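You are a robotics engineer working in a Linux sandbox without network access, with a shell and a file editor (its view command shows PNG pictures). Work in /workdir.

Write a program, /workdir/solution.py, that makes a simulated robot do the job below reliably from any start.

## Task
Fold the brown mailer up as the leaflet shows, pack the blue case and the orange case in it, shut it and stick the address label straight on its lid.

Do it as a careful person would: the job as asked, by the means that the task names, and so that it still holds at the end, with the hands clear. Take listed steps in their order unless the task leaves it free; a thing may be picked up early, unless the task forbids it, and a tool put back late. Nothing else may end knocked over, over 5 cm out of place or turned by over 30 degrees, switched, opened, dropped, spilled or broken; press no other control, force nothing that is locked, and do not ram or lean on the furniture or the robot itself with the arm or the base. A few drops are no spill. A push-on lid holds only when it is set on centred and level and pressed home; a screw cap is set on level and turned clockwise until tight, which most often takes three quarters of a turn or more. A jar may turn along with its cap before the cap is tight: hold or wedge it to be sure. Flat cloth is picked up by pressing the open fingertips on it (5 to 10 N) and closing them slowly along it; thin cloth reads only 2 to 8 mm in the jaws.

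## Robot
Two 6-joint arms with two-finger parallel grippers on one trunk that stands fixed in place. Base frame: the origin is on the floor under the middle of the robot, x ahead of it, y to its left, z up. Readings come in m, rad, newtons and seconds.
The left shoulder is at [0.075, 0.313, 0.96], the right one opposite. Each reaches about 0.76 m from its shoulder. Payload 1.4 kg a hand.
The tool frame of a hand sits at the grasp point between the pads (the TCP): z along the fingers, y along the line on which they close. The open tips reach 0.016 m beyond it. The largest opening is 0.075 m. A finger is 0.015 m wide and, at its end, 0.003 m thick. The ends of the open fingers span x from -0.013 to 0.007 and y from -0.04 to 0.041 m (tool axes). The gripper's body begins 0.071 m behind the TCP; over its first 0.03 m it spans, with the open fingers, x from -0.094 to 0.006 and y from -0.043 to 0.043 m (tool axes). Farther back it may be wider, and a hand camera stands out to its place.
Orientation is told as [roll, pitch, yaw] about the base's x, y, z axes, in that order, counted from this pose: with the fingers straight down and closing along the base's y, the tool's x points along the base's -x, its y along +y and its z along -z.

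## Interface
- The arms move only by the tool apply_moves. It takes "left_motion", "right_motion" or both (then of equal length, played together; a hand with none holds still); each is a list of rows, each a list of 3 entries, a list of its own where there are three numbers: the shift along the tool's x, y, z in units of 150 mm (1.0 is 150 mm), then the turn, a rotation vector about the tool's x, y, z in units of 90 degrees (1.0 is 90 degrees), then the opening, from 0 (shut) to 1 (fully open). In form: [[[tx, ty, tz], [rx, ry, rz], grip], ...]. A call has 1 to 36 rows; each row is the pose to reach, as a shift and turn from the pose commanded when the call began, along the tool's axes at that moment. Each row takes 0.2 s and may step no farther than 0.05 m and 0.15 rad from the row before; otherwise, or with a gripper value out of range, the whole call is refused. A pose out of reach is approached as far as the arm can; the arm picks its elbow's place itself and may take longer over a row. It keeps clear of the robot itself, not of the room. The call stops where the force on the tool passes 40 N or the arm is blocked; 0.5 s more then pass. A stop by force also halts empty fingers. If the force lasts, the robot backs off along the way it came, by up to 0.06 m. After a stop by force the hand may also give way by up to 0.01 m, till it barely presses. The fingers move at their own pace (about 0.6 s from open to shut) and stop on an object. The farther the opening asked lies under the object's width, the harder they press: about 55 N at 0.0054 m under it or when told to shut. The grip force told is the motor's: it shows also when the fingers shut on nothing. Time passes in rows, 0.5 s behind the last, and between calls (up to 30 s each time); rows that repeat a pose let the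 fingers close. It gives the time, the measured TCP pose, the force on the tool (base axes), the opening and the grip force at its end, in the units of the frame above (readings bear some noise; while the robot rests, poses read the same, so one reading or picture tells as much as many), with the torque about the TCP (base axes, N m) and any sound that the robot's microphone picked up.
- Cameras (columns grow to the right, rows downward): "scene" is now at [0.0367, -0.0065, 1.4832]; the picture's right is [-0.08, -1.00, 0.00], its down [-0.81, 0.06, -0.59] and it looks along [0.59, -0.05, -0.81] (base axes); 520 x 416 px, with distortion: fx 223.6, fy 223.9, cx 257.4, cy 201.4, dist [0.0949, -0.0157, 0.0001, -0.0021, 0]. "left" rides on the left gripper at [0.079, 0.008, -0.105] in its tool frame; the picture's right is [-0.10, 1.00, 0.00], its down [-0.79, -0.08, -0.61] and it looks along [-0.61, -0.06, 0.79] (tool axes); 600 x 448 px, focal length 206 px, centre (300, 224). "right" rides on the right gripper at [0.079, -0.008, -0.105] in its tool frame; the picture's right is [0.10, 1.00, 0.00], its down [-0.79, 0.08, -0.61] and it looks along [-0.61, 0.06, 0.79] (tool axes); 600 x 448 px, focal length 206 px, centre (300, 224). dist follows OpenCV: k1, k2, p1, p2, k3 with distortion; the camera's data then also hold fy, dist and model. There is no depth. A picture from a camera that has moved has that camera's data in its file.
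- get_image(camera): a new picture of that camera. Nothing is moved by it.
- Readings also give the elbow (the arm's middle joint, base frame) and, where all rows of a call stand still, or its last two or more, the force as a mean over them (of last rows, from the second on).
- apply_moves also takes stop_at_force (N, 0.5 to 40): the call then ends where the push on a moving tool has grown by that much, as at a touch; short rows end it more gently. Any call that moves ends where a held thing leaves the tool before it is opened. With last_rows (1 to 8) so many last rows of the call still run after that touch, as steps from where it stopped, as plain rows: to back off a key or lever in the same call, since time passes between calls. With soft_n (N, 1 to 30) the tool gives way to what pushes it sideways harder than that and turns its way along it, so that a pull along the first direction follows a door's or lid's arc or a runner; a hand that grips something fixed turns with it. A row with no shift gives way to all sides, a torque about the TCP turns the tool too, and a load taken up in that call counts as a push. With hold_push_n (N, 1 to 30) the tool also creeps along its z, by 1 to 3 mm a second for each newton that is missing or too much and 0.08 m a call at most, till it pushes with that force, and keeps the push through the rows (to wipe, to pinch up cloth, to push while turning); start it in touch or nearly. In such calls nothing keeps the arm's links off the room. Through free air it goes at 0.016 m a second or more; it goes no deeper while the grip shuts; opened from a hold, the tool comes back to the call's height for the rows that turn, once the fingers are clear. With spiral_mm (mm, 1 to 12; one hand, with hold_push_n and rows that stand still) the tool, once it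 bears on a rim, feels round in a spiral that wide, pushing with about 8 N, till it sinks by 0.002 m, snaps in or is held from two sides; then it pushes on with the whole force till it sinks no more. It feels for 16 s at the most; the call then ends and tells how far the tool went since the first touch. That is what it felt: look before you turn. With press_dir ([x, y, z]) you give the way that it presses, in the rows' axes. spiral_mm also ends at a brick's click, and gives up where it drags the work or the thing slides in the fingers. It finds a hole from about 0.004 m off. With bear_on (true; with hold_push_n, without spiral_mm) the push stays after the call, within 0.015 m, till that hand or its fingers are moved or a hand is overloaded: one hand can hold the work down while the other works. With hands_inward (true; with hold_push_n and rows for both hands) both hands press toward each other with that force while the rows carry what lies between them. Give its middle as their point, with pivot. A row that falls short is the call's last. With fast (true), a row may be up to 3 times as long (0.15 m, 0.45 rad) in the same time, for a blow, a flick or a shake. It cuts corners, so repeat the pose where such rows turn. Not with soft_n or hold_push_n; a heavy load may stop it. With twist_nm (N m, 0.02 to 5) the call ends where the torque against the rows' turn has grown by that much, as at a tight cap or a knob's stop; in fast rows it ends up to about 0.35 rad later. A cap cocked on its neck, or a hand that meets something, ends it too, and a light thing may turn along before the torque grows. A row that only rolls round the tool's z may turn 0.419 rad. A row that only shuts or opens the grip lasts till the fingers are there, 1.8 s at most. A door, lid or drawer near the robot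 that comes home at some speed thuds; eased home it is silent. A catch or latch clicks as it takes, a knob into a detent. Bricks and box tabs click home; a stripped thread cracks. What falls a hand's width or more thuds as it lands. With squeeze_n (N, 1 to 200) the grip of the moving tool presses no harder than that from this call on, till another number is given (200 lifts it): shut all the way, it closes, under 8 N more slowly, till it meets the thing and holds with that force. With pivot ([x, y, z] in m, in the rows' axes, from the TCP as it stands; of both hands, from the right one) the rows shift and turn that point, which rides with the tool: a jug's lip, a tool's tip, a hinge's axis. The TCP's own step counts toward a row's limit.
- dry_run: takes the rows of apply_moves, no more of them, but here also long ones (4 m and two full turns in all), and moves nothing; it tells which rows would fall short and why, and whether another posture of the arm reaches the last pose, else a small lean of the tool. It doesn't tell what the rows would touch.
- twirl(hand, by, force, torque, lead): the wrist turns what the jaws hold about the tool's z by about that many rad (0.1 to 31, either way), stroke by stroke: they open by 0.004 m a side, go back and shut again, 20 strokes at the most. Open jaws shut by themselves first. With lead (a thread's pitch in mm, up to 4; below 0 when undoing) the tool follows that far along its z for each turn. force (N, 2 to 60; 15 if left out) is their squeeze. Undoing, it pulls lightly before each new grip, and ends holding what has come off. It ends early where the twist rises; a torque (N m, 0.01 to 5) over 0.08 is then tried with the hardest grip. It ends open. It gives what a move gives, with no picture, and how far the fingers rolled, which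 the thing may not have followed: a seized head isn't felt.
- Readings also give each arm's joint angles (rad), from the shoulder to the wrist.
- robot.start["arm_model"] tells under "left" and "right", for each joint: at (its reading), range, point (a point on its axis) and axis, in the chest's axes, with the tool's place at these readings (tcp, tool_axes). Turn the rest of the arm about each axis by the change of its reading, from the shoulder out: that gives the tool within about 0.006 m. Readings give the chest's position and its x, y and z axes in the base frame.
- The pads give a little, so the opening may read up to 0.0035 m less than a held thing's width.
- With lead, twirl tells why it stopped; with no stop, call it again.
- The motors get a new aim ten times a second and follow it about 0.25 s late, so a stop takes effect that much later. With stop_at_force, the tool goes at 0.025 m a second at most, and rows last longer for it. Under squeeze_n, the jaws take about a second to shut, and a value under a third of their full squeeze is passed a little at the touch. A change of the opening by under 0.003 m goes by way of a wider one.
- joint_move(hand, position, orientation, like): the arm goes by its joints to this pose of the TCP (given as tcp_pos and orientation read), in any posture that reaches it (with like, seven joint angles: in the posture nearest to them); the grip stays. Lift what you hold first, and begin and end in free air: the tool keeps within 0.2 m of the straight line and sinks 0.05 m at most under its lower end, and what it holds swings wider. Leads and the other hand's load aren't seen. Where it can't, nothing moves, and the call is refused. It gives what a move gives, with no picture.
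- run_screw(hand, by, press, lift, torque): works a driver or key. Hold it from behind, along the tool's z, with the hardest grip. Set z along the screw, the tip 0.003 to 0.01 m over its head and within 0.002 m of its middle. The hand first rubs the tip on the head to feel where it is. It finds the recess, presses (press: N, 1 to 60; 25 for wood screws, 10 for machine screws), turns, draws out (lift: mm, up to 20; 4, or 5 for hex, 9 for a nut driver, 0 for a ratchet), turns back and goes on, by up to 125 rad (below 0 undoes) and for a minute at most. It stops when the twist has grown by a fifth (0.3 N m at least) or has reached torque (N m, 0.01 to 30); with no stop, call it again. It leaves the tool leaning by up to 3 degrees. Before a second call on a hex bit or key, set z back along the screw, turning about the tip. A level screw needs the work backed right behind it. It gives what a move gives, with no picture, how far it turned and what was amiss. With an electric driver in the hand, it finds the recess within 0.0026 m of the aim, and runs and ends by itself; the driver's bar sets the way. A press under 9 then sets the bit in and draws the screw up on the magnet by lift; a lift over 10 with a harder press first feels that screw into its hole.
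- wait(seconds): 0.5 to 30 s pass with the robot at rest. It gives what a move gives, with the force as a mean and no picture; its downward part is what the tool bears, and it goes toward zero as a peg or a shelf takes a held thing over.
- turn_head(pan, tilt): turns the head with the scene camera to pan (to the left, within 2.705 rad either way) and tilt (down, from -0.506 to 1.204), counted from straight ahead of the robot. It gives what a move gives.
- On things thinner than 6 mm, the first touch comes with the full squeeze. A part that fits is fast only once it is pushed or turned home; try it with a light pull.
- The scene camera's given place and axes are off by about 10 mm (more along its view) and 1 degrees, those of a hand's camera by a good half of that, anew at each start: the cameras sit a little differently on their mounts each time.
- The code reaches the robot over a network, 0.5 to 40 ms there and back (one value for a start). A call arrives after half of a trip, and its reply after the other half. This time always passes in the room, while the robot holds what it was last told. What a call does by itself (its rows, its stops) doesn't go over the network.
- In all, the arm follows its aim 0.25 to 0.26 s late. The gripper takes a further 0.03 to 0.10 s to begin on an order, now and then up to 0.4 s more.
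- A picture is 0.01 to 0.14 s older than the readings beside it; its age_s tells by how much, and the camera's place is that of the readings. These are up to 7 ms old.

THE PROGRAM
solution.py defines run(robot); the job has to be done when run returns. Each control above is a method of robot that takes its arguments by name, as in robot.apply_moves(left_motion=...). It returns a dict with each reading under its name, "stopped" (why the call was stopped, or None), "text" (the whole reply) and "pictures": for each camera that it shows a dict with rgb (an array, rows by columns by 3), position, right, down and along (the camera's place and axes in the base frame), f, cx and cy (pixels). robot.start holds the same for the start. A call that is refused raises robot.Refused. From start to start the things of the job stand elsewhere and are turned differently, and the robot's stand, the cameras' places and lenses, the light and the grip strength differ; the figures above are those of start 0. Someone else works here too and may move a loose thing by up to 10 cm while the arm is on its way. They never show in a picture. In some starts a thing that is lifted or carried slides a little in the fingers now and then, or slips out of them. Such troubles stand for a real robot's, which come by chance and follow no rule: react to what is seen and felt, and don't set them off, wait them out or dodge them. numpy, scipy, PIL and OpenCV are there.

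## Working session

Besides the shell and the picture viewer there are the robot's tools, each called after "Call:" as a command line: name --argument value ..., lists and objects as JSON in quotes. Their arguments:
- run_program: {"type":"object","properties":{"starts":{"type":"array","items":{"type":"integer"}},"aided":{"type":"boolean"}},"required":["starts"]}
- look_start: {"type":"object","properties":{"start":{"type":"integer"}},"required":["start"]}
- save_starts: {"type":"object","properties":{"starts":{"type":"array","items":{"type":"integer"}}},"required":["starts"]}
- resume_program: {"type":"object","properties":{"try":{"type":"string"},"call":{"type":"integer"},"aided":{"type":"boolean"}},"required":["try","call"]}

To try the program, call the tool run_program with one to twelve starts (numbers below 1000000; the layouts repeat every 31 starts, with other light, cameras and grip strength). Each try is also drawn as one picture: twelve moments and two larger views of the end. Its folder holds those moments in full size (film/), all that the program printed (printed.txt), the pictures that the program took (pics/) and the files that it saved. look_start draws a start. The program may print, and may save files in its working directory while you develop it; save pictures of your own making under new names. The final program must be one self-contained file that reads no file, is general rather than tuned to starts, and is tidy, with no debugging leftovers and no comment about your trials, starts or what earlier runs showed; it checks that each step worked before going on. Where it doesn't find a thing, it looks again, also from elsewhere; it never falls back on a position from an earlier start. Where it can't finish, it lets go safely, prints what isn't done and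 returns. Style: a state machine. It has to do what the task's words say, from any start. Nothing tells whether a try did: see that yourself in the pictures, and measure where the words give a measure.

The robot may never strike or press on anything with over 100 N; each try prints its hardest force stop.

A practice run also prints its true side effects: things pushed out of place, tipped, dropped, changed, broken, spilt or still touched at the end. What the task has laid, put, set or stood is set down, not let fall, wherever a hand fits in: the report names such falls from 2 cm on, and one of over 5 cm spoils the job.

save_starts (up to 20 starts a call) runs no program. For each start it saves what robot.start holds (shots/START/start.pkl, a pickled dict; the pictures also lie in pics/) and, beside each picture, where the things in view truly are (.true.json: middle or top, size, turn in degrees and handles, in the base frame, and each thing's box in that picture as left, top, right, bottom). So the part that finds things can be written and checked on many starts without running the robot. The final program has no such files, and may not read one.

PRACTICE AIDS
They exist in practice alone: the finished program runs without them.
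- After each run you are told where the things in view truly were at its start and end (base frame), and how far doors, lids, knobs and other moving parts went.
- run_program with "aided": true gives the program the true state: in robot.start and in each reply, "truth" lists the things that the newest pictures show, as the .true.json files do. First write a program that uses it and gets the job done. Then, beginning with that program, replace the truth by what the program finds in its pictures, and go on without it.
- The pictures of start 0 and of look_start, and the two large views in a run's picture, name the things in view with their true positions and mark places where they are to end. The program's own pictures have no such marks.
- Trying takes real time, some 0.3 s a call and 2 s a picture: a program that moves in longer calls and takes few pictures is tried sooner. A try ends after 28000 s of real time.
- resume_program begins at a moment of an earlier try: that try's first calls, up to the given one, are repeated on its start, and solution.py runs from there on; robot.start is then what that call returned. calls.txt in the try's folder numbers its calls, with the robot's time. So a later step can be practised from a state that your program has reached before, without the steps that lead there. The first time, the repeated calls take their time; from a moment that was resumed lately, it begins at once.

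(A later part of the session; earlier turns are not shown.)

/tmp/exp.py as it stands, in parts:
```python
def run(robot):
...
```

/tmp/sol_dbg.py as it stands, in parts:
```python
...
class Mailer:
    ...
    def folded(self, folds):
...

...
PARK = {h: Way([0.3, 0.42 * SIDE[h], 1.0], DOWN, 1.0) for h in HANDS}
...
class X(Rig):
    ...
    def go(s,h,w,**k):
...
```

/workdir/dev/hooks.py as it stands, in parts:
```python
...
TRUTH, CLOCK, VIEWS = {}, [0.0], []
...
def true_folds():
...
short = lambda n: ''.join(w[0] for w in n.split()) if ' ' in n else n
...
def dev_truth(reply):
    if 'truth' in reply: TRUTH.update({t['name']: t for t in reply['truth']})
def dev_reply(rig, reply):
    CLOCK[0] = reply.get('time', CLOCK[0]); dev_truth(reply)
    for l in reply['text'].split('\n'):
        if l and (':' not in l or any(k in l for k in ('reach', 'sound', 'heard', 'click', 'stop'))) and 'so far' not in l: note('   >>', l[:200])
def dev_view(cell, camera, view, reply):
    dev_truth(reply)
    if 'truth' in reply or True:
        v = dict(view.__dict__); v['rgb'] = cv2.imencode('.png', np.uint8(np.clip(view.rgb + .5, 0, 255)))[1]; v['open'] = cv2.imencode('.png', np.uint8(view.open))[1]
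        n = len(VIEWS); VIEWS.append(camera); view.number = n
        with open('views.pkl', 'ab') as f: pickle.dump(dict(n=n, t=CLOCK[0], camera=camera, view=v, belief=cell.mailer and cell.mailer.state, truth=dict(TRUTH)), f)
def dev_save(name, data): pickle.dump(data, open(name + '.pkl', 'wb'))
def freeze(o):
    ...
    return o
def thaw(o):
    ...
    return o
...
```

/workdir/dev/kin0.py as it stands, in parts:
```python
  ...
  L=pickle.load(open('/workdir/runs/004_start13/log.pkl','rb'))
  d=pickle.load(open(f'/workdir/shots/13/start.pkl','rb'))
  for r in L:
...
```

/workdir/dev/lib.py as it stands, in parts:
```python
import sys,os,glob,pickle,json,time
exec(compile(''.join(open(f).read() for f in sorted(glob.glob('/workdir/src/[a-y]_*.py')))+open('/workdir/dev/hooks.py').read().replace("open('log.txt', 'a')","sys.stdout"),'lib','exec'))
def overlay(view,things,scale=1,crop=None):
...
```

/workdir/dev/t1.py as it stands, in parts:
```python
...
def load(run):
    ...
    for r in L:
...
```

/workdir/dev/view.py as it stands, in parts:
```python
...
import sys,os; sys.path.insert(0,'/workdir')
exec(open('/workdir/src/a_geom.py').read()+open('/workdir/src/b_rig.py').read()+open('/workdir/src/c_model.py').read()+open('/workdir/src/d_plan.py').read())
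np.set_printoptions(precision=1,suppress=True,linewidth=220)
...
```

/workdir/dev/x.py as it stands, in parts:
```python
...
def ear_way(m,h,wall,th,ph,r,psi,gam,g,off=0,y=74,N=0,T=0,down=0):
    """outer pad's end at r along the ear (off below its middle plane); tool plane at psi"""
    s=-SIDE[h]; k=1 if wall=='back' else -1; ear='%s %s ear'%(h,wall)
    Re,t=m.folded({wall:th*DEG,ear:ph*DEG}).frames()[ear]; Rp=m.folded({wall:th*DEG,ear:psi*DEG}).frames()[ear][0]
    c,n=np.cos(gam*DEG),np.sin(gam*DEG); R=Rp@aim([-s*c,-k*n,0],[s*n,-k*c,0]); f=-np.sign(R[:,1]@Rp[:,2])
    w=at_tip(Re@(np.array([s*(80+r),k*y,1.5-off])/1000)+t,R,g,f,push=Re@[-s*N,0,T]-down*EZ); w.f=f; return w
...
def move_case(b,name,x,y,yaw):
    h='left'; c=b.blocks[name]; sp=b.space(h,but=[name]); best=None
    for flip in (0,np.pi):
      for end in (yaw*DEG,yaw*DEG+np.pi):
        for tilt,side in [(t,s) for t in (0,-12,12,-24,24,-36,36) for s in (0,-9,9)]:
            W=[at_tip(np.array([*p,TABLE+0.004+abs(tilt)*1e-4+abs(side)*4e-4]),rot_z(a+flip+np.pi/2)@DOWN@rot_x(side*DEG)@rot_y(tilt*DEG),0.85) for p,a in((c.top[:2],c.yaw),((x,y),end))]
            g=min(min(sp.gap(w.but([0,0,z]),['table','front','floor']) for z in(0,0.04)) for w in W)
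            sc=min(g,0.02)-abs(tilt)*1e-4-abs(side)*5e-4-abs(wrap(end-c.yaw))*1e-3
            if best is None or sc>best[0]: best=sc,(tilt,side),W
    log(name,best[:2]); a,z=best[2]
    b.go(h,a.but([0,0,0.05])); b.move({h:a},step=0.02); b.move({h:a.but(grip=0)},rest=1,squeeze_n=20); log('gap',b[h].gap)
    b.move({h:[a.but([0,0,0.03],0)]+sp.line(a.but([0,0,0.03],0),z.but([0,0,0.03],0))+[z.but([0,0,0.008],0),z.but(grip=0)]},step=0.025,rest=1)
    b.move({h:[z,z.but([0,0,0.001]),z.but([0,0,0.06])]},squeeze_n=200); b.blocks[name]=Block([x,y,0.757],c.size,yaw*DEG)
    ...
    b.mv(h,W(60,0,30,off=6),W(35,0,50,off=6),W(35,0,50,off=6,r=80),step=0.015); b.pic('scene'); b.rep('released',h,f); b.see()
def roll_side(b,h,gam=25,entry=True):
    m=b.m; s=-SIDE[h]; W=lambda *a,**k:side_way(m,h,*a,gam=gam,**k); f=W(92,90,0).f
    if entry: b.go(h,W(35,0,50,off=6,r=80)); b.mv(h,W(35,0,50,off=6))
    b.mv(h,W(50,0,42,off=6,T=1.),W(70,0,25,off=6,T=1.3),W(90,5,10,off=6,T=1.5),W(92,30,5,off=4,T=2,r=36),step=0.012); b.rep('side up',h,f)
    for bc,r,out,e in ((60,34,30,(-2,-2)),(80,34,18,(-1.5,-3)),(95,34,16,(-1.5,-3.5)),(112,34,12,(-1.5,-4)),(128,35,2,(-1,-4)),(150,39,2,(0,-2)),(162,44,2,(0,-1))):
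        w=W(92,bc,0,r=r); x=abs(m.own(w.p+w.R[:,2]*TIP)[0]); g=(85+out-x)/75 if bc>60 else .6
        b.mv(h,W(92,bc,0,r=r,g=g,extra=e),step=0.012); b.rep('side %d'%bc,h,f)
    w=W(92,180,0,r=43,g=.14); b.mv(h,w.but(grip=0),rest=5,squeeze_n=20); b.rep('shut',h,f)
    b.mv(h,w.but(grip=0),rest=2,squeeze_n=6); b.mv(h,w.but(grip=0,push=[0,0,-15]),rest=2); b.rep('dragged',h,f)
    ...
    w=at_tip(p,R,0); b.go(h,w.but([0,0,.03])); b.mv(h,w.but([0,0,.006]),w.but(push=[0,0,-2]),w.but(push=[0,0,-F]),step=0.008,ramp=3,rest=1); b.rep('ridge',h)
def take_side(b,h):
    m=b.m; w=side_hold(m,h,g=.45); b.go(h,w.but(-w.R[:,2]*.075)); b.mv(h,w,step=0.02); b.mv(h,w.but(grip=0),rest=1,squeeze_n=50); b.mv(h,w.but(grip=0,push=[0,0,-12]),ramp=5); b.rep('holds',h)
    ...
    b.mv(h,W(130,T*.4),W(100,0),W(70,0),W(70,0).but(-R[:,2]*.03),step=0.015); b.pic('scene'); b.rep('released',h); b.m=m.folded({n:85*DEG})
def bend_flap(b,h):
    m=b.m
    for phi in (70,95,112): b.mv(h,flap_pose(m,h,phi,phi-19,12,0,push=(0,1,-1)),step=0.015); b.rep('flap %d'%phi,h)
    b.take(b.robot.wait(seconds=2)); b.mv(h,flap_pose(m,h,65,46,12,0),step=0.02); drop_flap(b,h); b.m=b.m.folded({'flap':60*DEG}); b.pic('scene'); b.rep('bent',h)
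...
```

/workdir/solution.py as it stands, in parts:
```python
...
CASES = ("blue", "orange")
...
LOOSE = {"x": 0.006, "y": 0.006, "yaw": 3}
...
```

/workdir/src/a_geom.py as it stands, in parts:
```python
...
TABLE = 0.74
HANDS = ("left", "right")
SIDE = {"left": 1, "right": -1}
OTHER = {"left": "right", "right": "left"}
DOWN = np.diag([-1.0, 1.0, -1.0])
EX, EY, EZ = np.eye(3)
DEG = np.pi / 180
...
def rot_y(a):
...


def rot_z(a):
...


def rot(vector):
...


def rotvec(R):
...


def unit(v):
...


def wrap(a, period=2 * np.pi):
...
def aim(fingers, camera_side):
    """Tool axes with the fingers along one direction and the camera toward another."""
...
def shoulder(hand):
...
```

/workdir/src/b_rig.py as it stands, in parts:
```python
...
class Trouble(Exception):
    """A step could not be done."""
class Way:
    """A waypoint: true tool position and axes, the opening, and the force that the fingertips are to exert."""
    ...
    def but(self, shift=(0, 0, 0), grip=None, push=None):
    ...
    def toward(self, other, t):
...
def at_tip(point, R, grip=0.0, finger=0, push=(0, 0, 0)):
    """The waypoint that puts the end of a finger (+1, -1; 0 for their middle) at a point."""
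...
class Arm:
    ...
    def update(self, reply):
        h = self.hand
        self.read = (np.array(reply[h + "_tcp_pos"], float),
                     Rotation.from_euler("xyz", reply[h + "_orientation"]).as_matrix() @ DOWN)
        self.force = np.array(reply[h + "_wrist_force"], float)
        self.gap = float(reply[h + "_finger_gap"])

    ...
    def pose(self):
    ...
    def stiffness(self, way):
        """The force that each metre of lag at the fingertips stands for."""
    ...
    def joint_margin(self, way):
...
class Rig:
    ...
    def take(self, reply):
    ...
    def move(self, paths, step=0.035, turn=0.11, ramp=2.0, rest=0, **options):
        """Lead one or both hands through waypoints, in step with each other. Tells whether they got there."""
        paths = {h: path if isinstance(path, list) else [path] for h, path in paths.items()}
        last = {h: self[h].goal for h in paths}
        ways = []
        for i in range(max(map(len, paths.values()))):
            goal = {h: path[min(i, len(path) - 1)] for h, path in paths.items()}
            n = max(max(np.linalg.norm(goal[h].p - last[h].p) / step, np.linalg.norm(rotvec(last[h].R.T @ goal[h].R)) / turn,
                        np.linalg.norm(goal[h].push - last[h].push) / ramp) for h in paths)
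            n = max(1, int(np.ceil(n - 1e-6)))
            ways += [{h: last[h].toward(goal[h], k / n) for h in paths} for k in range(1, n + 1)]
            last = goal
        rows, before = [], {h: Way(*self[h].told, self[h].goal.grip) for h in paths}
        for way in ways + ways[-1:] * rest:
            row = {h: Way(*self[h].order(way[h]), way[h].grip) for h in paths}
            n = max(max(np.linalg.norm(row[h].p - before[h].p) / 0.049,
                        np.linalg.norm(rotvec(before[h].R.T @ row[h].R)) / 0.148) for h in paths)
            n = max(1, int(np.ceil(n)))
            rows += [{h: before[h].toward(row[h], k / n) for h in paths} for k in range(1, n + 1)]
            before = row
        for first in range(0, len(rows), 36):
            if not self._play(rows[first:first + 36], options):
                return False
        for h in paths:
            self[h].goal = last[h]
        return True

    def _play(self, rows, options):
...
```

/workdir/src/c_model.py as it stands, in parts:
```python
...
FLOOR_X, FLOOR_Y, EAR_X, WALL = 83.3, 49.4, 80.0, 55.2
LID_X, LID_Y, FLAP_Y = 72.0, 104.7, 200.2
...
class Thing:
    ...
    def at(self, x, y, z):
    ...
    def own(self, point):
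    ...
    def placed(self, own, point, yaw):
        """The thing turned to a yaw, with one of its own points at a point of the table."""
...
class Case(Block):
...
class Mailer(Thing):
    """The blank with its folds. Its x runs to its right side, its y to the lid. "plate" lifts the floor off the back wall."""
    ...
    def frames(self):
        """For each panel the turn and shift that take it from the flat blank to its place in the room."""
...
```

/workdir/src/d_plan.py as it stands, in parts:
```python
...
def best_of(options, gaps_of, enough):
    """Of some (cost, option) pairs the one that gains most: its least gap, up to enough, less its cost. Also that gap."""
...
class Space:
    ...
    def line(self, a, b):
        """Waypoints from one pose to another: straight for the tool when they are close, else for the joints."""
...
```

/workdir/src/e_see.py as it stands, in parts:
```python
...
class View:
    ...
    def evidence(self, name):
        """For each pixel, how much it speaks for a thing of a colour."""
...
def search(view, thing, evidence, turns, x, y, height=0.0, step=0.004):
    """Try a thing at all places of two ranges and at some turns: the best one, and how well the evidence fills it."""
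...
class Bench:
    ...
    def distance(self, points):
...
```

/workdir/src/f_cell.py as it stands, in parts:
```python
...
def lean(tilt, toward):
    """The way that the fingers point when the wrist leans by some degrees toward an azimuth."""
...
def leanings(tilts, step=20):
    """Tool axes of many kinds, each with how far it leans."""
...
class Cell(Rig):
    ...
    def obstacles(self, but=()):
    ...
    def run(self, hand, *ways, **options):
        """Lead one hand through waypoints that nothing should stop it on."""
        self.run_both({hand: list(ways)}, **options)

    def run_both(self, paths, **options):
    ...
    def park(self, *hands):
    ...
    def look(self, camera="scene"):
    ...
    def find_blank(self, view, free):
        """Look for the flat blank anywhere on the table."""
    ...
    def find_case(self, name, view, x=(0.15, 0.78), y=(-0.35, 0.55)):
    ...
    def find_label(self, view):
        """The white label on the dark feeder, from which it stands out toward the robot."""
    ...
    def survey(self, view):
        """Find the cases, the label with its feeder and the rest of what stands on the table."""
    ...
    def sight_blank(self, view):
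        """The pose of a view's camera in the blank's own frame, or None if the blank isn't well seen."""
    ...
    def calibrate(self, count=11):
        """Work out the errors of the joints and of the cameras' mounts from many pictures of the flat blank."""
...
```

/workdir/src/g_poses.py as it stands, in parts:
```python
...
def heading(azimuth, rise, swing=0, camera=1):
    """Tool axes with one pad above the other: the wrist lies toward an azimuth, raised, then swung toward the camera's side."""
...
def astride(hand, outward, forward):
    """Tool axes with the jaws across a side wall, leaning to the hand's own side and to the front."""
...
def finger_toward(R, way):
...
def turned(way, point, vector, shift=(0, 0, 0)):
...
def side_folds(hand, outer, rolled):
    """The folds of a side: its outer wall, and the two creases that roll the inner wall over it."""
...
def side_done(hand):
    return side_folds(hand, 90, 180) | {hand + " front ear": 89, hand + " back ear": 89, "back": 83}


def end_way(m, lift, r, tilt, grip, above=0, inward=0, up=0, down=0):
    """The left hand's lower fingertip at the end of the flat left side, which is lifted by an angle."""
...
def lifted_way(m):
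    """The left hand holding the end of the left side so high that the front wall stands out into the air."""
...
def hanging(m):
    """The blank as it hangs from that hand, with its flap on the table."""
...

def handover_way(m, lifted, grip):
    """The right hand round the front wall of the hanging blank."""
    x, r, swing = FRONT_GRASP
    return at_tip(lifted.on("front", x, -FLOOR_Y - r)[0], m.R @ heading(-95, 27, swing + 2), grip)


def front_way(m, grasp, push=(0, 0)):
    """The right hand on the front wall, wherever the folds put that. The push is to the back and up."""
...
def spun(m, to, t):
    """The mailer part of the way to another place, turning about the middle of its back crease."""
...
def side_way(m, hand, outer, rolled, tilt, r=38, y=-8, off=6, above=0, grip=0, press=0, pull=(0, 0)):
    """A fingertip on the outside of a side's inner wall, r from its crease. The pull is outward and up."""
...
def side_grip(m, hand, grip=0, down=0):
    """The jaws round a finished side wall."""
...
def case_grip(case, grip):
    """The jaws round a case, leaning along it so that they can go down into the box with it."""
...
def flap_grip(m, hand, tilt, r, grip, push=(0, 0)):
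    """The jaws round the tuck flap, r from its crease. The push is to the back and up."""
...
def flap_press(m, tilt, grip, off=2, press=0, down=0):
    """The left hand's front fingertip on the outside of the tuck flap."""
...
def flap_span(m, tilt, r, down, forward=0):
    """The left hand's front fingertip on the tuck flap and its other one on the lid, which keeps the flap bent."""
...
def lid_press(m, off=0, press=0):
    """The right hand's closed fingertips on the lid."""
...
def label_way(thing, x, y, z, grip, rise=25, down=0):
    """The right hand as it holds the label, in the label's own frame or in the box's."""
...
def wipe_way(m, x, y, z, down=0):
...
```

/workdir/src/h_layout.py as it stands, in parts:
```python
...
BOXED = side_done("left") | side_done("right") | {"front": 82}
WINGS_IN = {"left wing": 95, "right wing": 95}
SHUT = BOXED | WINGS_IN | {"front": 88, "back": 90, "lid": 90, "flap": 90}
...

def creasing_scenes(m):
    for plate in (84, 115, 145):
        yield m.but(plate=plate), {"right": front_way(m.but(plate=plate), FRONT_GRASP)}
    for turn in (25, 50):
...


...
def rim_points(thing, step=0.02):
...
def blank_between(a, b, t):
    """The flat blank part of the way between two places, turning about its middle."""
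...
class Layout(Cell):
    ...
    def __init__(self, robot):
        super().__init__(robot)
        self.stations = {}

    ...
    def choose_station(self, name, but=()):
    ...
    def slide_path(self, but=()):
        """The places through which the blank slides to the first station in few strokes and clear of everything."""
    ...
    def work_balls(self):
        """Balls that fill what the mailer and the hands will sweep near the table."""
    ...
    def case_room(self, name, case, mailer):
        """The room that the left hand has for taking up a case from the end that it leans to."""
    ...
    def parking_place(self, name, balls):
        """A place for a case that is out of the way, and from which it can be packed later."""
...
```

```bash
cd /workdir; cat > src/i_skills.py <<'E'


# ---------------------------------------------------------------- small skills that the steps share

class Moved(Trouble):
    """A thing isn't where it was a moment ago."""


def apart(a, b):
    """About how far the rim of a thing is from where it was."""
    return np.linalg.norm(a.middle - b.middle) + 0.1 * abs(wrap(a["yaw"] - b["yaw"], 360)) * DEG


class Skills(Layout):
    def fold(self, changes=None, **more):
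        self.mailer = self.mailer.but(changes, **more)

    def measure(self, free=None, cameras=("scene",)):
        """Lay the mailer as it is believed to be onto new pictures, and keep the result if it fits them."""
        views = [self.look(camera) for camera in cameras]
        fit = Fit(self.mailer, views, LOOSE | (free or {}))
        if fit.share < 0.7:
            m = self.mailer
            rough, _ = search(views[0], m, views[0].evidence("card"), range(-40, 41, 5), (m["x"] - 0.13, m["x"] + 0.13), (m["y"] - 0.13, m["y"] + 0.13))
            fit = max(fit, Fit(rough, views, LOOSE | (free or {})), key=lambda fit: fit.count)
        dev_fit(self, fit, free)  #DEV
        if fit.share < 0.5 or fit.count < 25:
            raise Trouble("the mailer doesn't look as it should")
        self.mailer = fit.thing
        return self.mailer

    def confirm(self, free=None):
        """Make sure that the mailer has stayed in its place while the hands came near."""
        before = self.mailer
        if apart(self.measure(free), before) > 0.012:
            raise Moved("the mailer has been moved")
        return self.mailer

    def best_axes(self, hand, scenes, touching, usual, tilts):
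        """Axes for a closed hand whose tip is to follow some points: (mailer, point, way of the other hand) for each moment."""
        spaces = [self.space(hand, m, other) for m, _, other in scenes]

        def gaps(R):
            ways = [at_tip(point, R) for _, point, _ in scenes]
            for way in ways:
                yield 0.2 * self[hand].joint_margin(way)
            for space, way in zip(spaces, ways):
                yield min(gap + 0.014 * (name in touching) for name, gap in space.gaps(way).items())

        R, room = best_of([(0.003 * np.linalg.norm(R - usual), R) for _, R in leanings(tilts)], gaps, 0.012)
        note("axes", hand, touching[0], "room %.0f off %.0f" % (room * 1000, np.linalg.norm(rotvec(usual.T @ R)) / DEG))  #DEV
        if room < -0.004:
            raise Trouble("the %s hand has no room at the %s" % (hand, touching[0]))
        return R

    def press_on(self, way, hand, force):
        """Come down on a waypoint gently from just above it, and bear on it."""
        self.run(hand, way.but(EZ * 0.01), way.but(EZ * 0.004), way, way.but(push=-2 * EZ), way.but(push=-force * EZ), step=0.008, ramp=3)

    def ease(self, hand):
        """Take the push off a hand; gives its waypoint."""
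        way = self[hand].goal.but(push=(0, 0, 0))
        self.run(hand, way, ramp=5)
        return way

    def lift_off(self, hand, height=0.03):
        self.run(hand, self.ease(hand).but(EZ * height))

    def let_go(self, hand, grip, distance):
        way = self.ease(hand)
        self.run(hand, way.but(grip=grip), rest=1, squeeze_n=200)
        self.run(hand, way.back(distance, grip))

    def shut(self, hand, squeeze=200, way=None):
        """Close the jaws; gives the millimetres that are left between them."""
        self.run(hand, (way or self[hand].goal).but(grip=0), rest=2, squeeze_n=squeeze)
        return self[hand].gap * 1000

    def follow(self, hand, steps, limit):
        """Lead a hand through (waypoint, panel axes) pairs, adding up to a limit the force that its lag shows to be missing."""
        extra = np.zeros(3)
        for way, Q in steps:
            self.run(hand, way.but(push=way.push + Q @ extra), step=0.015)
            extra += 0.7 * Q.T @ self[hand].stiffness(way) @ (way.tip - self[hand].tip())
            extra *= min(1, limit / np.linalg.norm(extra))

    def overbend(self, hand, panel, spot, top, force, usual, tilts, other_states=()):
        """Push a small panel round its crease with the closed fingertips, far enough for it to stay upright."""
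        m = self.mailer

        def on(angle, m=m):
            return m.but({panel: angle}).on(panel, *spot, -4.5)

        angles = (-30, 0, 35, 70, 105, 135, top)
        scenes = [(state.but({panel: max(a, 0)}), on(a, state)[0], None) for state in (m, *other_states) for a in angles]
        R = self.best_axes(hand, scenes, (panel,), m.R @ usual, tilts)

        def way(angle, share=0.0):
            point, Q = on(angle)
            return at_tip(point, R, push=Q[:, 2] * force * share)

        self.go(hand, way(-33))
        self.run(hand, way(-5), way(12, 0.8), way(30, 1), step=0.012)
        self.follow(hand, [(way(a, 1), on(a)[1]) for a in (60, 90, 120, 140, top, top)], limit=2)
        self.wait(2)
        self.run(hand, way(130, 0.4), way(100), way(70), way(70).back(0.03), step=0.015)
        self.fold({panel: 90})

    def take_side(self, hand, down=12):
        way = side_grip(self.mailer, hand, 0.45)
        self.go(hand, way.back(0.075))
        self.run(hand, way, step=0.02)
        if not 5 < self.shut(hand, 50) < 16:
            raise Trouble("the %s hand didn't get hold of the side wall" % hand)
        self.run(hand, way.but(grip=0, push=-down * EZ), ramp=5)

    def carry_box(self, to):
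        """Set the box down elsewhere with the left hand, which holds its side."""
        start, end = side_grip(self.mailer, "left"), side_grip(to, "left")
        self.run("left", start, start.but(EZ * 0.012), end.but(EZ * 0.012), end, end.but(push=-4 * EZ), ramp=5, step=0.02)
        self.fold(x=to["x"], y=to["y"], yaw=to["yaw"])

    # ------------------------------------------------------------ the cases

    def spot_case(self, name):
        """Find a case with the scene camera, and failing that with the left hand's from above the table."""
        case = self.find_case(name, self.look())
        if case is None:
            self.park()
            case = self.find_case(name, self.look())
        for x, y in ((0.35, 0.3), (0.45, 0.1)):
            if case is None:
                self.go("left", Way([x, y, 1.0], DOWN @ rot_y(-0.5), 1.0))
                case = self.find_case(name, self.look("left"))
        if case is None:
            raise Trouble("the %s case isn't to be seen" % name)
        self.cases[name] = case

    def facing(self, name, case):
        """A case named from the end at which the left hand has more room, and that room."""
        ends = [case.but(yaw=case["yaw"] + turn) for turn in (0, 180)]
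        return max(((end, self.case_room(name, end, self.mailer)) for end in ends), key=lambda pair: pair[1])

    def check_case(self, name, case):
        """See from close by where a case lies exactly."""
        seen = self.find_case(name, self.look("left"), (case["x"] - 0.03, case["x"] + 0.03), (case["y"] - 0.03, case["y"] + 0.03))
        if seen:
            seen = seen.but(yaw=case["yaw"] + wrap(seen["yaw"] - case["yaw"], 180))
        if not seen or apart(seen, case) > 0.025:
            raise Moved("the %s case has been moved" % name)
        self.cases[name] = seen
        return seen

    def pull_case(self, name):
        """Draw a case that is hard to take hold of to a better place, with both fingertips on its top."""
        case, space = self.cases[name], self.space("left", but=(name, "other arm"))
        home = np.degrees(np.arctan2(*(shoulder("left") - case.middle)[1::-1]))
        things, rim = self.obstacles([name]).values(), rim_points(self.mailer, 0.01)

        def way(place, R, up=0.0, push=(0, 0, 0)):
            return at_tip(place.at(0, 0, 17) + EZ * up, rot_z((place["yaw"] - case["yaw"]) * DEG) @ R, 0.42, push=push)

        def gaps(option):
            R, place = option
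            yield space.gap(way(case, R)) - 0.002
            yield space.gap(way(place, R)) - 0.002
            for step in (case.toward(place, t) for t in (0.4, 0.7, 1)):
                yield min(step.distance(rim).min(), *(thing.distance(rim_points(step) - EZ * 0.006).min() for thing in things)) + 0.004
            yield place["x"] - self.bench.edge - 0.035
            yield self.facing(name, place)[1] - 0.004

        axes = [(1e-4 * tilt, aim(lean(tilt, home + side), rot_z((home + side) * DEG)[:, 0])) for tilt in (25, 40, 55) for side in (0, -30, 30)]
        places = [(0.03 * far + 5e-5 * (abs(turn) + abs(side)), case.but(x=case["x"] + far * np.cos((home + side) * DEG), y=case["y"] + far * np.sin((home + side) * DEG), yaw=case["yaw"] + turn))
                  for far in (0.03, 0.06, 0.09, 0.13, 0.17) for side in (0, -35, 35, -70, 70) for turn in (0, -30, 30)]
        (R, place), room = best_of([(a + b, (R, place)) for a, R in axes for b, place in places], gaps, 0.01)
        note("pull", name, case, place, "room %.0f" % (room * 1000))  #DEV
        if room < -0.004:
            raise Trouble("the %s case is out of reach" % name)
        self.go("left", way(case, R, 0.04))
        seen = self.check_case(name, case)
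        case, place = seen, place.but(yaw=seen["yaw"] + place["yaw"] - case["yaw"])
        self.press_on(way(case, R), "left", 6)
        drag = 2.7 * unit(place.middle - case.middle) - 6 * EZ
        self.run("left", *[way(case.toward(place, t), R, push=drag) for t in np.linspace(0, 1, 6)], step=0.015, rest=1)
        self.run("left", way(place, R, push=-6 * EZ), way(place, R), way(place, R, 0.05))
        self.cases[name] = place
        self.cases[name] = self.find_case(name, self.look("left"), (place["x"] - 0.06, place["x"] + 0.06), (place["y"] - 0.06, place["y"] + 0.06)) or place

    def take_case(self, name):
        """Close the left hand on a case; gives the case as it lies in the grip."""
        for _ in range(3):
            case, room = self.facing(name, self.cases[name])
            if room > 0.004:
                break
            self.pull_case(name)
        self.go("left", case_grip(case, 0.9).but(EZ * 0.05))
        case = self.check_case(name, case)
        self.run("left", case_grip(case, 0.9), step=0.015)
        if not 38 < self.shut("left", 35) < 48:
            self.run("left", case_grip(case, 1.0), rest=1, squeeze_n=200)
            self.run("left", case_grip(case, 1.0).but(EZ * 0.06))
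            raise Moved("the left hand missed the %s case" % name)
        del self.cases[name]
        return case

    def move_case(self, name, place):
        case = self.take_case(name)
        start, end = (case_grip(c, 0).but(EZ * 0.028) for c in (case, place))
        self.run("left", start, *self.space("left").line(start, end), step=0.03)
        self.run("left", end.but(-EZ * 0.022), case_grip(place, 0).but(push=-1.5 * EZ), step=0.01, rest=1)
        self.run("left", case_grip(place, 0.9), rest=1, squeeze_n=200)
        self.run("left", case_grip(place, 0.9).but(EZ * 0.05))
        self.cases[name] = place

    # ------------------------------------------------------------ sliding the flat blank

    def slide_stroke(self, to, force=6):
        """Slide the blank to another place under one fingertip of each hand."""
        m = self.mailer
        spots = [(x * s, y) for s in (1, -1) for x, y in ((110, 0), (110, 30), (110, -30), (170, 0), (100, -75), (55, -75), (100, 75),
                                                          (50, 130), (50, 175), (95, 160), (40, 222), (55, 0))] + [(0, -70), (0, 222), (0, 150)]

        def way(hand, spot, t, z=3, down=0, drag=0):
            here, ahead = (blank_between(m, to, k).at(*spot, z) for k in (t, t + 0.01))
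            return at_tip(here, aim(lean(20, SIDE[hand] * 135), -EX), push=down * (drag * unit(ahead - here + 1e-9) - EZ))

        def room(hand, spot):
            space, ways = self.space(hand, but=("mailer", "other arm")), [way(hand, spot, t) for t in (0, 0.5, 1)]
            return min(min(space.gap(w, ["table"]), w.tip[0] - self.bench.edge - 0.005) for w in ways)

        def spread(pair):
            return min(0.28, *((way("left", pair[0], t).p - way("right", pair[1], t).p)[1] for t in (0, 0.5, 1)))

        usable = [[spot for spot in spots if room(hand, spot) > 0.012] for hand in HANDS]
        pair = max(((a, b) for a in usable[0] for b in usable[1]), key=spread, default=None)
        if pair is None or spread(pair) < 0.1:
            raise Trouble("the hands find no places on the blank to slide it by")
        chosen = dict(zip(HANDS, pair))
        for hand in sorted(HANDS, key=lambda h: SIDE[h] * (self[h].goal.p - way(h, chosen[h], 0).p)[1]):
            self.go(hand, way(hand, chosen[hand], 0, 35))
        m = self.confirm()
        n = int(max(np.linalg.norm(way(h, chosen[h], 1).p - way(h, chosen[h], 0).p) for h in HANDS) / 0.014) + 2
        self.run_both({h: [way(h, s, 0, 18), way(h, s, 0, 8), way(h, s, 0), way(h, s, 0, down=force)] for h, s in chosen.items()}, step=0.012)
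        self.run_both({h: [way(h, s, t, down=force, drag=0.62) for t in np.linspace(0, 1, n)] for h, s in chosen.items()}, rest=1)
        self.run_both({h: [way(h, s, 1, down=force), way(h, s, 1), way(h, s, 1, 40)] for h, s in chosen.items()}, ramp=3)
        self.mailer = to
        self.measure({"x": 0.01, "y": 0.01, "yaw": 5})
E
cat > src/j_job.py <<'E'


# ---------------------------------------------------------------- the job, as a state machine

class Job(Skills):
    """Each state is a method that does one step, checks it and names the next state."""

    def __init__(self, robot):
        super().__init__(robot)
        self.grasp = FRONT_GRASP
        self.packed = []

    # ------------------------------------------------------------ getting ready

    def look_round(self):
        self.take(self.robot.turn_head(pan=0.0, tilt=1.0))
        self.park("right", "left")
        view = self.look()
        fit = self.find_blank(view, LOOSE)
        self.mailer = fit.thing
        if self.sight_blank(view) is None:
            raise Trouble("the flat mailer isn't to be seen")
        self.survey(view)
        self.calibrate()
        self.survey(self.look())
        for name in STATIONS:
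            self.choose_station(name, but=CASES)
        return "clear_cases"

    def clear_cases(self):
        self.measure()
        for name in CASES:
            self.spot_case(name)
        balls = self.work_balls()
        for name in sorted(CASES, key=lambda name: self.cases[name]["x"]):
            room = (self.cases[name].distance(balls[:, :3]) - balls[:, 3]).min()
            if room < 0.012:
                place, better = self.parking_place(name, balls)
                if better > room + 0.004:
                    self.move_case(name, place)
        self.park()
        for name in CASES:
            self.spot_case(name)
        return "slide_blank"

    def slide_blank(self):
        self.measure()
        for _ in range(9):
            if apart(self.mailer, self.stations["scoop"]) < 0.014:
                return "pinch_side"
            self.slide_stroke(self.slide_path()[1])
        raise Trouble("the blank doesn't slide to its place")

    # ------------------------------------------------------------ front and back wall

    def pinch_side(self):
        """Work a finger under the end of the left side, which is limp enough for that, while the right hand holds the blank."""
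        m = self.mailer
        point = m.at(40, -10, 3)
        R = self.best_axes("right", [(m, point + EZ * 0.001, end_way(m, 0, 123, 10, 0.6))], ("floor", "table"), m.R @ heading(-20, 62, 0, -1), (0, 15, 28, 40))
        self.go("left", end_way(m, 0, 123, 10, 0.6, above=25))
        self.go("right", at_tip(point + EZ * 0.025, R))
        m = self.confirm()
        self.press_on(at_tip(m.at(40, -10, 3), R), "right", 16)
        self.run("left", end_way(m, 0, 122, 10, 0.6, above=5), end_way(m, 0, 122, 10, 0.6, down=1.5), end_way(m, 0, 115, 10, 0.6, inward=2, down=2),
                 end_way(m, 0, 115, 10, 0.6, inward=3.5, down=2), step=0.007, ramp=1)
        self.run("left", end_way(m, 0, 115, 10, 0.6, inward=3), end_way(m, 9, 115, 10, 0.6, inward=3, up=0.5),
                 end_way(m, 3, 115, 10, 0.6, inward=2), end_way(m, 3, 124, 10, 0.6), step=0.01)
        self.run("left", end_way(m, 3, 128, 42, 0.3), step=0.02)
        self.run("left", end_way(m, 0, 124, 42, 0.3, down=1.2), end_way(m, 0, 112, 42, 0.3, inward=1, down=1.2), end_way(m, 0, 110, 45, 0.3, inward=2, down=1),
                 end_way(m, 2, 106, 60, 0.3, inward=2), end_way(m, 3, 98, 60, 0.3, inward=2), step=0.005, ramp=1)
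        self.run("left", end_way(m, 12, 98, 62, 0.3, inward=2, up=0.5), end_way(m, 12, 96, 62, 0.3, inward=2, up=0.5), step=0.008)
        R = self["left"].goal.R
        finger = finger_toward(R, -EZ)
        tip = self["left"].tip(finger)
        self.run("left", at_tip(tip, R, 0.3, finger, m.way(1, 0, 0.5)), at_tip(tip, R, 0.04, finger, 0.5 * EZ))
        if self.shut("left") < 1.2:
            raise Trouble("the left hand didn't get under the blank")
        self.lift_off("right")
        return "take_front"

    def take_front(self):
        """Lift the blank by its left side, and hand its front wall to the right hand."""
        m, station, way = self.mailer, self.stations["handover"], self["left"].goal
        self.go("right", handover_way(station, hanging(station), 0.9).back(0.075))
        over = turned(way, m.middle, EZ * wrap(station["yaw"] - m["yaw"], 360) * DEG, station.middle - m.middle)
        self.run("left", way.but(EZ * 0.03), over.but(EZ * 0.04), lifted_way(station), step=0.02)
        self.wait(1.5)
        self.mailer = hanging(station)
        sway = {"x": 0.01, "y": 0.012, "z": 0.012, "yaw": 5, "roll": 6, "pitch": 6, "back": 3, "left outer": 6, "left inner": 8}
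        self.run("right", handover_way(station, self.measure(sway, ("scene", "right")), 0.9).back(0.045), step=0.02)
        way = handover_way(station, self.measure(sway, ("scene", "right")), 0.9)
        self.run("right", way, step=0.015)
        self.run("right", way.but(grip=0.16), rest=1)
        self.run("left", self["left"].goal.but(grip=0.6), rest=1)
        gap = self.shut("right")
        self.run("left", self["left"].goal.back(0.04))
        if gap < 1.2:
            raise Trouble("the right hand missed the front wall")
        return "raise_floor"

    def measure_grasp(self, free, cameras=("scene", "right")):
        """See the mailer, and with it where the right hand holds the front wall."""
        R, t = self.measure(free, cameras).frames["front"]
        (x, y, _), fingers = (self["right"].tip() - t) @ R * 1000, self["right"].pose[1][:, 2] @ R
        self.grasp = x, -FLOOR_Y - y, np.degrees(np.arctan2(-fingers[0], fingers[1]))
        note("grasp", np.array(self.grasp))  #DEV

    def hold_front(self, *steps, **options):
        """Take the front wall through (mailer, push) pairs."""
        self.run("right", *[front_way(m, self.grasp, push) for m, push in steps], **options)
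        self.mailer = steps[-1][0]
        if self["right"].gap < 0.0012:
            raise Trouble("the front wall has slipped out of the right hand")

    def raise_floor(self):
        """Stand the floor up about the back crease, while the left hand holds the back wall down."""
        self.hold_front((self.stations["raising"].but(plate=20, front=8, z=0.008), (0, 0)), step=0.015)
        self.mailer = m = self.stations["raising"].but(z=0.035, pitch=-17, back=7, front=8)
        self.measure_grasp({"z": 0.01, "pitch": 4, "roll": 3, "front": 4, "back": 4})
        m = self.mailer
        m = Mailer(plate=20, front=8).placed((0, FLOOR_Y), m.at(0, FLOOR_Y, 0), m["yaw"])
        point = m.at(-25, 80, 3)
        scenes = [(m.but(plate=a), point + EZ * 0.001, front_way(m.but(plate=a), self.grasp)) for a in (20, 82)]
        R = self.best_axes("left", scenes, ("back", "lid", "table"), m.R @ aim(lean(15, 126), rot_z(200 * DEG)[:, 0]), (0, 15, 28, 40))
        self.go("left", at_tip(point + EZ * 0.04, R))
        self.run_both({"left": at_tip(point + EZ * 0.014, R), "right": front_way(m, self.grasp)}, step=0.012)
        self.press_on(at_tip(point, R), "left", 16)
        self.mailer = m.but(plate=22, front=5)
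        self.measure_grasp({"plate": 3, "front": 4, "lid": 3})
        m = self.mailer.but(front=3, lid=0)
        for plate in (35, 60, 82):
            c, s = np.cos(plate * DEG), np.sin(plate * DEG)
            self.hold_front((m.but(plate=plate), (2 * s + plate / 20 * c, 2 * c - plate / 20 * s)), step=0.015)
        self.lift_off("left", 0.02)
        self.park("left")
        return "crease_back"

    def crease_back(self):
        """Turn the blank to where the right hand can bend the back crease right over, and then to where its sides are folded."""
        m, there = self.mailer.but(yaw=wrap(self.mailer["yaw"], 360), front=2), self.stations["creasing"]
        self.hold_front((m.but(plate=76, z=0.005), (0, 0)), *[(spun(m, there, t).but(plate=76 + 10 * t, z=0.008), (0, 0)) for t in np.linspace(0, 1, 7)])
        for plate, push in ((88, (0, -2)), (95, (1.5, -6)), (108, (1, -6)), (120, (0, -6)), (132, (-1, -5)), (143, (-1.5, -5))):
            self.hold_front((there.but(plate=plate), push), step=0.012)
        self.wait(3)
        self.hold_front((there.but(plate=120), (0, -3)), (there.but(plate=100, z=0.008), (0, 0)))
        m = self.stations["left"]
        self.hold_front(*[(spun(there, m, t ** 4).placed((0, FLOOR_Y), spun(there, m, t ** 4).at(0, FLOOR_Y, 0), there["yaw"] + (m["yaw"] - there["yaw"]) * t)
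                           .but(plate=84 - 36 * t ** 0.5, front=2, z=0.01), (0, 0)) for t in np.linspace(0, 1, 6)])
        self.hold_front((m.but(plate=36, front=4, z=0.004), (0, 0)), (m.but(plate=20, front=24), (0, -2)), (m.but(front=52), (0, -3)),
                        (m.but(front=75), (0, -4)), (m.but(front=92), (0, -5)), step=0.015)
        self.fold(back=72, front=90)
        self.measure_grasp({"back": 8, "lid": 3, "front": 3})
        return "left_ears"

    # ------------------------------------------------------------ the sides

    def fold_ears(self, hand):
        s = -SIDE[hand]
        for wall, k in (("back", 1), ("front", -1)):
            usual = aim(lean(40, 90 - 90 * s - 25 * k * s), -s * EX)
            self.overbend(hand, "%s %s ear" % (hand, wall), (s * (EAR_X + 31), k * (FLOOR_Y + 27)), 158, 1.3, usual, (20, 30, 40, 50, 60),
                          [self.mailer.but(back=92)] * (wall == "back"))

    def left_ears(self):
        self.hold_front((self.mailer.but(front=92), (0, -12)), ramp=4)
        self.fold_ears("left")
        self.measure({"back": 6, "lid": 3})
        return "left_side"

    def under_side(self, hand, tipped):
        """Tip the box with the other hand, so that a fingertip gets under a side that lies flat, and set it down again."""
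        m, other = self.mailer, OTHER[hand]
        self.go(hand, side_way(m, hand, 0, 0, 60, r=76, y=-20, off=0, above=20))
        hold = self.ease(other)
        self.run(other, tipped(hold, 1), step=0.02)
        self.run(hand, side_way(m, hand, 0, 0, 60, r=36, y=-20, off=0, above=13), step=0.015)
        self.run_both({hand: [side_way(m, hand, 20, 0, 60, y=-16, press=1), side_way(m, hand, 25, 0, 59, press=1.3), side_way(m, hand, 30, 0, 56, press=1.3)],
                       other: [tipped(hold, 0.5), hold, hold.but(push=-14 * EZ)]}, step=0.012, ramp=5)

    def stand_side(self, hand, **options):
        m = self.mailer
        self.run(hand, side_way(m, hand, 50, 0, 42, press=1.2), side_way(m, hand, 70, 0, 25, press=1.3), side_way(m, hand, 90, 5, 10, press=1.5), step=0.012, **options)

    def nudge_back(self):
        """Push the back wall upright by the lid's left wing; it has sagged since it was creased."""
        m = self.mailer
        states = [m.but(back=angle) for angle in (m["back"] - 10, m["back"], 80, 92)]
        spots = [state.on("left wing", -88, 140, -6) for state in states]
        scenes = [(max(state, m, key=lambda m: m["back"]), point, None) for state, (point, _) in zip(states, spots)]
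        R = self.best_axes("left", scenes, ("left wing",), m.R @ aim(lean(45, 170), -EY), (20, 30, 40, 50, 60))
        ways = [at_tip(point, R, push=Q[:, 2] * force) for (point, Q), force in zip(spots, (0, 0.2, 0.4, 0.5))]
        self.go("left", ways[0])
        self.run("left", *ways[1:], step=0.015, rest=2)
        self.run("left", ways[2].back(0), ways[1].back(0), ways[1].back(0).but(m.way(-0.05, 0, 0)), step=0.015)
        self.fold(back=81)

    def roll_side(self, hand):
        """Roll a side over the ears and squeeze it, till the tab of its inner wall is in the floor."""
        m = self.mailer
        self.stand_side(hand)
        self.run(hand, side_way(m, hand, 92, 30, 5, r=36, off=4, press=2), step=0.012)
        for rolled, r, outside, pull in ((60, 34, 0, (-2, -2)), (80, 34, 18, (-1.5, -3)), (95, 34, 16, (-1.5, -3.5)), (112, 34, 12, (-1.5, -4)),
                                         (128, 35, 2, (-1, -4)), (150, 39, 2, (0, -2)), (162, 44, 2, (0, -1))):
            inside = abs(m.own(side_way(m, hand, 92, rolled, 0, r, off=0).tip)[0])
            grip = (85 + outside - inside) / 75 if outside else 0.6
            self.run(hand, side_way(m, hand, 92, rolled, 0, r, off=0, grip=grip, pull=pull), step=0.012)
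        way = side_way(m, hand, 92, 180, 0, r=43, off=0, grip=0.14).but(grip=0)
        self.run(hand, way, rest=5, squeeze_n=20)
        self.run(hand, way, rest=2, squeeze_n=6)
        self.run(hand, way.but(push=-15 * EZ), rest=2, ramp=4)
        self.fold(side_done(hand))
        if not 5 < self[hand].gap * 1000 < 16:
            raise Trouble("the %s side didn't roll over" % hand)

    def seat_side(self, hand, clicks):
        """Press on the ridge of a side whose tab hasn't clicked home yet."""
        m, s = self.mailer, -SIDE[hand]
        for y in (-5, 10, -18):
            if self.clicks > clicks:
                return
            if self[hand].goal.grip == 0 and self[hand].gap > 0.004:
                self.let_go(hand, 0.4, 0.08)
            point = m.at(s * 80.5, y, 59)
            touching = [hand + part for part in (" top", " outer", " inner", " front ear", " back ear")]
            R = self.best_axes(hand, [(m, point, None), (m, point + EZ * 0.04, None)], touching, m.R @ astride(hand, 0, 10), (0, 20, 30))
            self.go(hand, at_tip(point + EZ * 0.03, R))
            self.press_on(at_tip(point, R), hand, 16)
            self.wait(0.5)
            self.lift_off(hand)
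        if self.clicks == clicks:
            raise Trouble("the tab of the %s side didn't click home" % hand)

    def left_side(self):
        m, clicks = self.mailer, self.clicks
        self.under_side("left", lambda hold, share: hold.but(EZ * 0.04 * share))
        m = self.measure({"back": 4, "left outer": 10} | self.side_guess("left", 30))
        self.stand_side("left", rest=3)
        self.run("left", side_way(m, "left", 60, 0, 30), side_way(m, "left", 35, 0, 50), side_way(m, "left", 35, 0, 50, r=80), step=0.015)
        self.fold(side_folds("left", 50, 0))
        self.nudge_back()
        m = self.mailer
        self.go("left", side_way(m, "left", 35, 0, 50, r=80))
        self.run("left", side_way(m, "left", 35, 0, 50))
        self.roll_side("left")
        self.seat_side("left", clicks)
        return "swap_hands"

    def side_guess(self, hand, outer):
        self.fold(side_folds(hand, outer, 0))
        return {hand + " inner": 8}

    def swap_hands(self):
        """Hold the box by its finished side, and carry it to where the right hand has room."""
        if self["left"].gap > 0.004 and self["left"].goal.grip == 0:
            self.run("left", side_grip(self.mailer, "left", 0.5), rest=1, squeeze_n=200)
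            self.shut("left", 50)
        else:
            self.take_side("left")
        self.let_go("right", 0.25, 0.07)
        self.fold(front=83)
        self.go("right", PARK["right"].but([0.05, 0.12, 0]))
        self.carry_box(self.stations["right"])
        self.run("left", self["left"].goal.but(push=-12 * EZ), ramp=4)
        self.measure({"back": 3, "lid": 3})
        return "right_side"

    def right_side(self):
        clicks = self.clicks
        self.fold_ears("right")
        m = self.measure({"back": 3, "lid": 3})
        self.under_side("right", lambda hold, share: turned(hold, m.at(-85, 0, 0), m.way(0, -12 * DEG * share, 0)).but(push=-3 * EZ))
        self.measure({"back": 3, "right outer": 10} | self.side_guess("right", 30))
        self.roll_side("right")
        self.seat_side("right", clicks)
        if self["right"].gap > 0.004:
            self.let_go("right", 0.4, 0.08)
        self.park("right")
        self.choose_station("closing")
        self.carry_box(self.stations["closing"])
        self.let_go("left", 0.45, 0.08)
        self.fold(BOXED)
        return "pack"

    # ------------------------------------------------------------ packing and closing

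    def pack(self):
        self.park()
        for name, x in zip(sorted(CASES), (30, -30)):
            if name not in self.packed:
                self.spot_case(name)
                self.measure({"back": 3, "lid": 3})
                case = self.take_case(name)
                self.run("left", case_grip(case, 0).but(EZ * 0.075), step=0.025)
                m = self.confirm({"back": 3, "lid": 3})

                def way(y, z, grip=0.0):
                    return case_grip(Case(x=m.at(x, y, 0)[0], y=m.at(x, y, 0)[1], z=z / 1000, yaw=m["yaw"]), grip)

                self.go("left", way(-8, 76))
                self.run("left", way(6, 62), way(6, 40), way(4, 10), way(4, 3).but(push=-1.5 * EZ), step=0.012, rest=1)
                self.run("left", way(4, 3, 0.69), rest=1, squeeze_n=200)
                self.run("left", way(2, 30, 0.69), way(-8, 85, 0.69), step=0.02)
                self.packed.append(name)
                self.park("left")
        return "fold_wings"

    def hold_flap(self, hand):
        way = flap_grip(self.mailer.but(flap=max(10, self.mailer["flap"])), hand, 25, 14, 0.8)
        self.go(hand, way.back(0.06))
        self.run(hand, way, step=0.015)
        self.fold(lid=-1, flap=28)
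        if self.shut(hand, 40, flap_grip(self.mailer, hand, 20, 12, 0)) < 1.2:
            raise Trouble("the %s hand missed the tuck flap" % hand)
        self.run(hand, flap_grip(self.mailer, hand, 20, 12, 0, (0, -3)))

    def fold_wings(self):
        for hand in ("right", "left"):
            s = -SIDE[hand]
            self.measure({"back": 3, "lid": 4, "flap": 6})
            self.hold_flap(OTHER[hand])
            self.measure({"back": 3, "lid": 5, "flap": 8})
            self.overbend(hand, hand + " wing", (s * (LID_X + 32), 160), 172, 2.2, aim(lean(50, 90 - 100 * s), -s * EX), (30, 45, 60, 75))
            self.fold({hand + " wing": 95})
            self.park(hand)
            if hand == "right":
                self.let_go("left", 0.8, 0.07)
                self.fold(lid=0, flap=8, back=83)
                self.park("left")
        return "bend_flap"

    def bend_flap(self):
        """Crease the tuck flap with the right hand, which still holds it."""
        m = self.mailer.but(back=81)
        for lid, tilt in ((-8, 35), (-18, 55), (-22, 72), (-24, 85)):
            self.run("right", flap_grip(m.but(lid=lid, flap=tilt + 9 - lid), "right", tilt, 12, 0, (0.5, -5)), step=0.015)
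        self.run("right", flap_grip(m.but(back=83, lid=-3, flap=65), "right", 55, 12, 0), step=0.02)
        self.let_go("right", 0.8, 0.07)
        self.fold(back=83, lid=0, flap=56)
        self.park("right")
        self.measure({"back": 3, "lid": 4, "flap": 10})
        return "tuck_lid"

    def tuck_lid(self):
        """Hold the flap bent between the left fingertips and bring the lid down, then press it shut with the right hand."""
        m = self.mailer.but(back=83, lid=0)
        self.go("left", flap_press(m, 5, 1, off=25))
        self.run("left", flap_press(m, 5, 1, off=4), step=0.01)
        for lid, flap, tilt, grip, press, down in ((5, m["flap"] + 16, 5, 1, 0.3, 1.5), (8, 95, 0, 0.9, 1, 2), (8, 112, 0, 0.65, 1.3, 2)):
            self.run("left", flap_press(m.but(lid=lid, flap=flap), tilt, grip, press=press, down=down), step=0.01)
        for back, lid, flap, tilt, down, forward in ((84, 8, 130, 0, 2, 0), (85, 10, 140, 0, 2, 0), (90, 20, 140, 8, 3, 0.5), (90, 32, 140, 16, 3, 0.5), (90, 45, 132, 20, 2.5, 0),
                                                     (90, 56, 120, 20, 2.5, 0), (90, 65, 110, 20, 2.5, 0), (90, 73, 104, 20, 2.5, 0)):
            self.run("left", flap_span(m.but(back=back, lid=lid, flap=flap), tilt, 32 if lid < 60 else 26, down, forward), step=0.01)
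        self.mailer = m = m.but(lid=84, flap=86)
        self.go("right", lid_press(m, off=25), margin=0.005)
        self.run("right", lid_press(m, off=4), lid_press(m, press=3), step=0.008)
        way = self["left"].goal.back(0, 0.9)
        self.run("left", way.but(m.way(0, -0.012, 0.006)), way.but(m.way(-0.02, -0.015, 0.06)), step=0.01)
        self.park("left")
        self.run("right", lid_press(m.but(lid=90), press=3), lid_press(m.but(lid=95), press=4), lid_press(m.but(lid=97), press=6), step=0.008, rest=1)
        way = self["right"].goal
        self.run("right", way.but(m.way(0, -0.008, 0), push=m.way(0, -2.5, -6)), step=0.004, rest=2)
        self.lift_off("right", 0.05)
        self.fold(SHUT)
        self.park()
        self.measure({"back": 3, "lid": 5})
        return "take_label"

    # ------------------------------------------------------------ the label

    def take_label(self):
        self.find_label(self.look())
        self.go("right", label_way(self.label, 0, -62, 13, 0.5))
        fit = Fit(self.label, [self.look("right")], {"x": 0.004, "y": 0.004, "yaw": 3}, "bright")
        note("label", self.label, fit)  #DEV
        label = self.label
        self.run("right", label_way(label, 0, -24, 1, 0.5), step=0.01)
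        self.shut("right", 20)
        self.run("right", *[label_way(label, 0, y, z, 0) for y, z in ((-24, 13), (-20, 25), (-14, 45), (-10, 75))], step=0.005)
        return "stick_label"

    def stick_label(self):
        m = self.measure()
        self.go("right", label_way(m, LABEL_X, -8, 120, 0, 30))
        self.look("right")
        self.run("right", label_way(m, LABEL_X, -8, 95, 0, 30), label_way(m, LABEL_X, -9, 87, 0, 30), step=0.006)
        self.run("right", label_way(m, LABEL_X, -13, 76, 0, 27), label_way(m, LABEL_X, -14, 67, 0), label_way(m, LABEL_X, -14, 62, 0, down=1), step=0.004, rest=1)
        self.go("left", wipe_way(m, LABEL_X, 30, 85), margin=0.008)
        self.run("left", wipe_way(m, LABEL_X, 30, 64), wipe_way(m, LABEL_X, 30, 58, 2), wipe_way(m, LABEL_X, 30, 58, 6), step=0.006, rest=1)
        self.run("right", label_way(m, LABEL_X, -14, 67, 0.16), rest=1, squeeze_n=200)
        self.run("right", label_way(m, LABEL_X, -35, 68, 0.16), label_way(m, LABEL_X, -50, 80, 0.16), step=0.004)
        self.park("right")
        self.run("left", wipe_way(m, LABEL_X, 5, 58, 6), wipe_way(m, LABEL_X, -24, 58, 6), step=0.006)
        self.lift_off("left", 0.05)
        self.park()
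        self.look()
        return None

    def work(self, state="look_round"):
        while state:
            dev_state(self, state)  #DEV
            try:
                state = getattr(self, state)()
            except Moved as trouble:
                note("MOVED", trouble)  #DEV
                if state not in ("clear_cases", "slide_blank", "pack"):
                    raise
                self.park()
E
python - <<'E'
s=open('/workdir/dev/hooks.py').read()
a=s.index('def dev_reply'); b=s.index('def dev_view')
s=s[:a]+'''SEEN = {}
def dev_folds(force=False):
    out = []
    for k, v in sorted(true_folds().items()):
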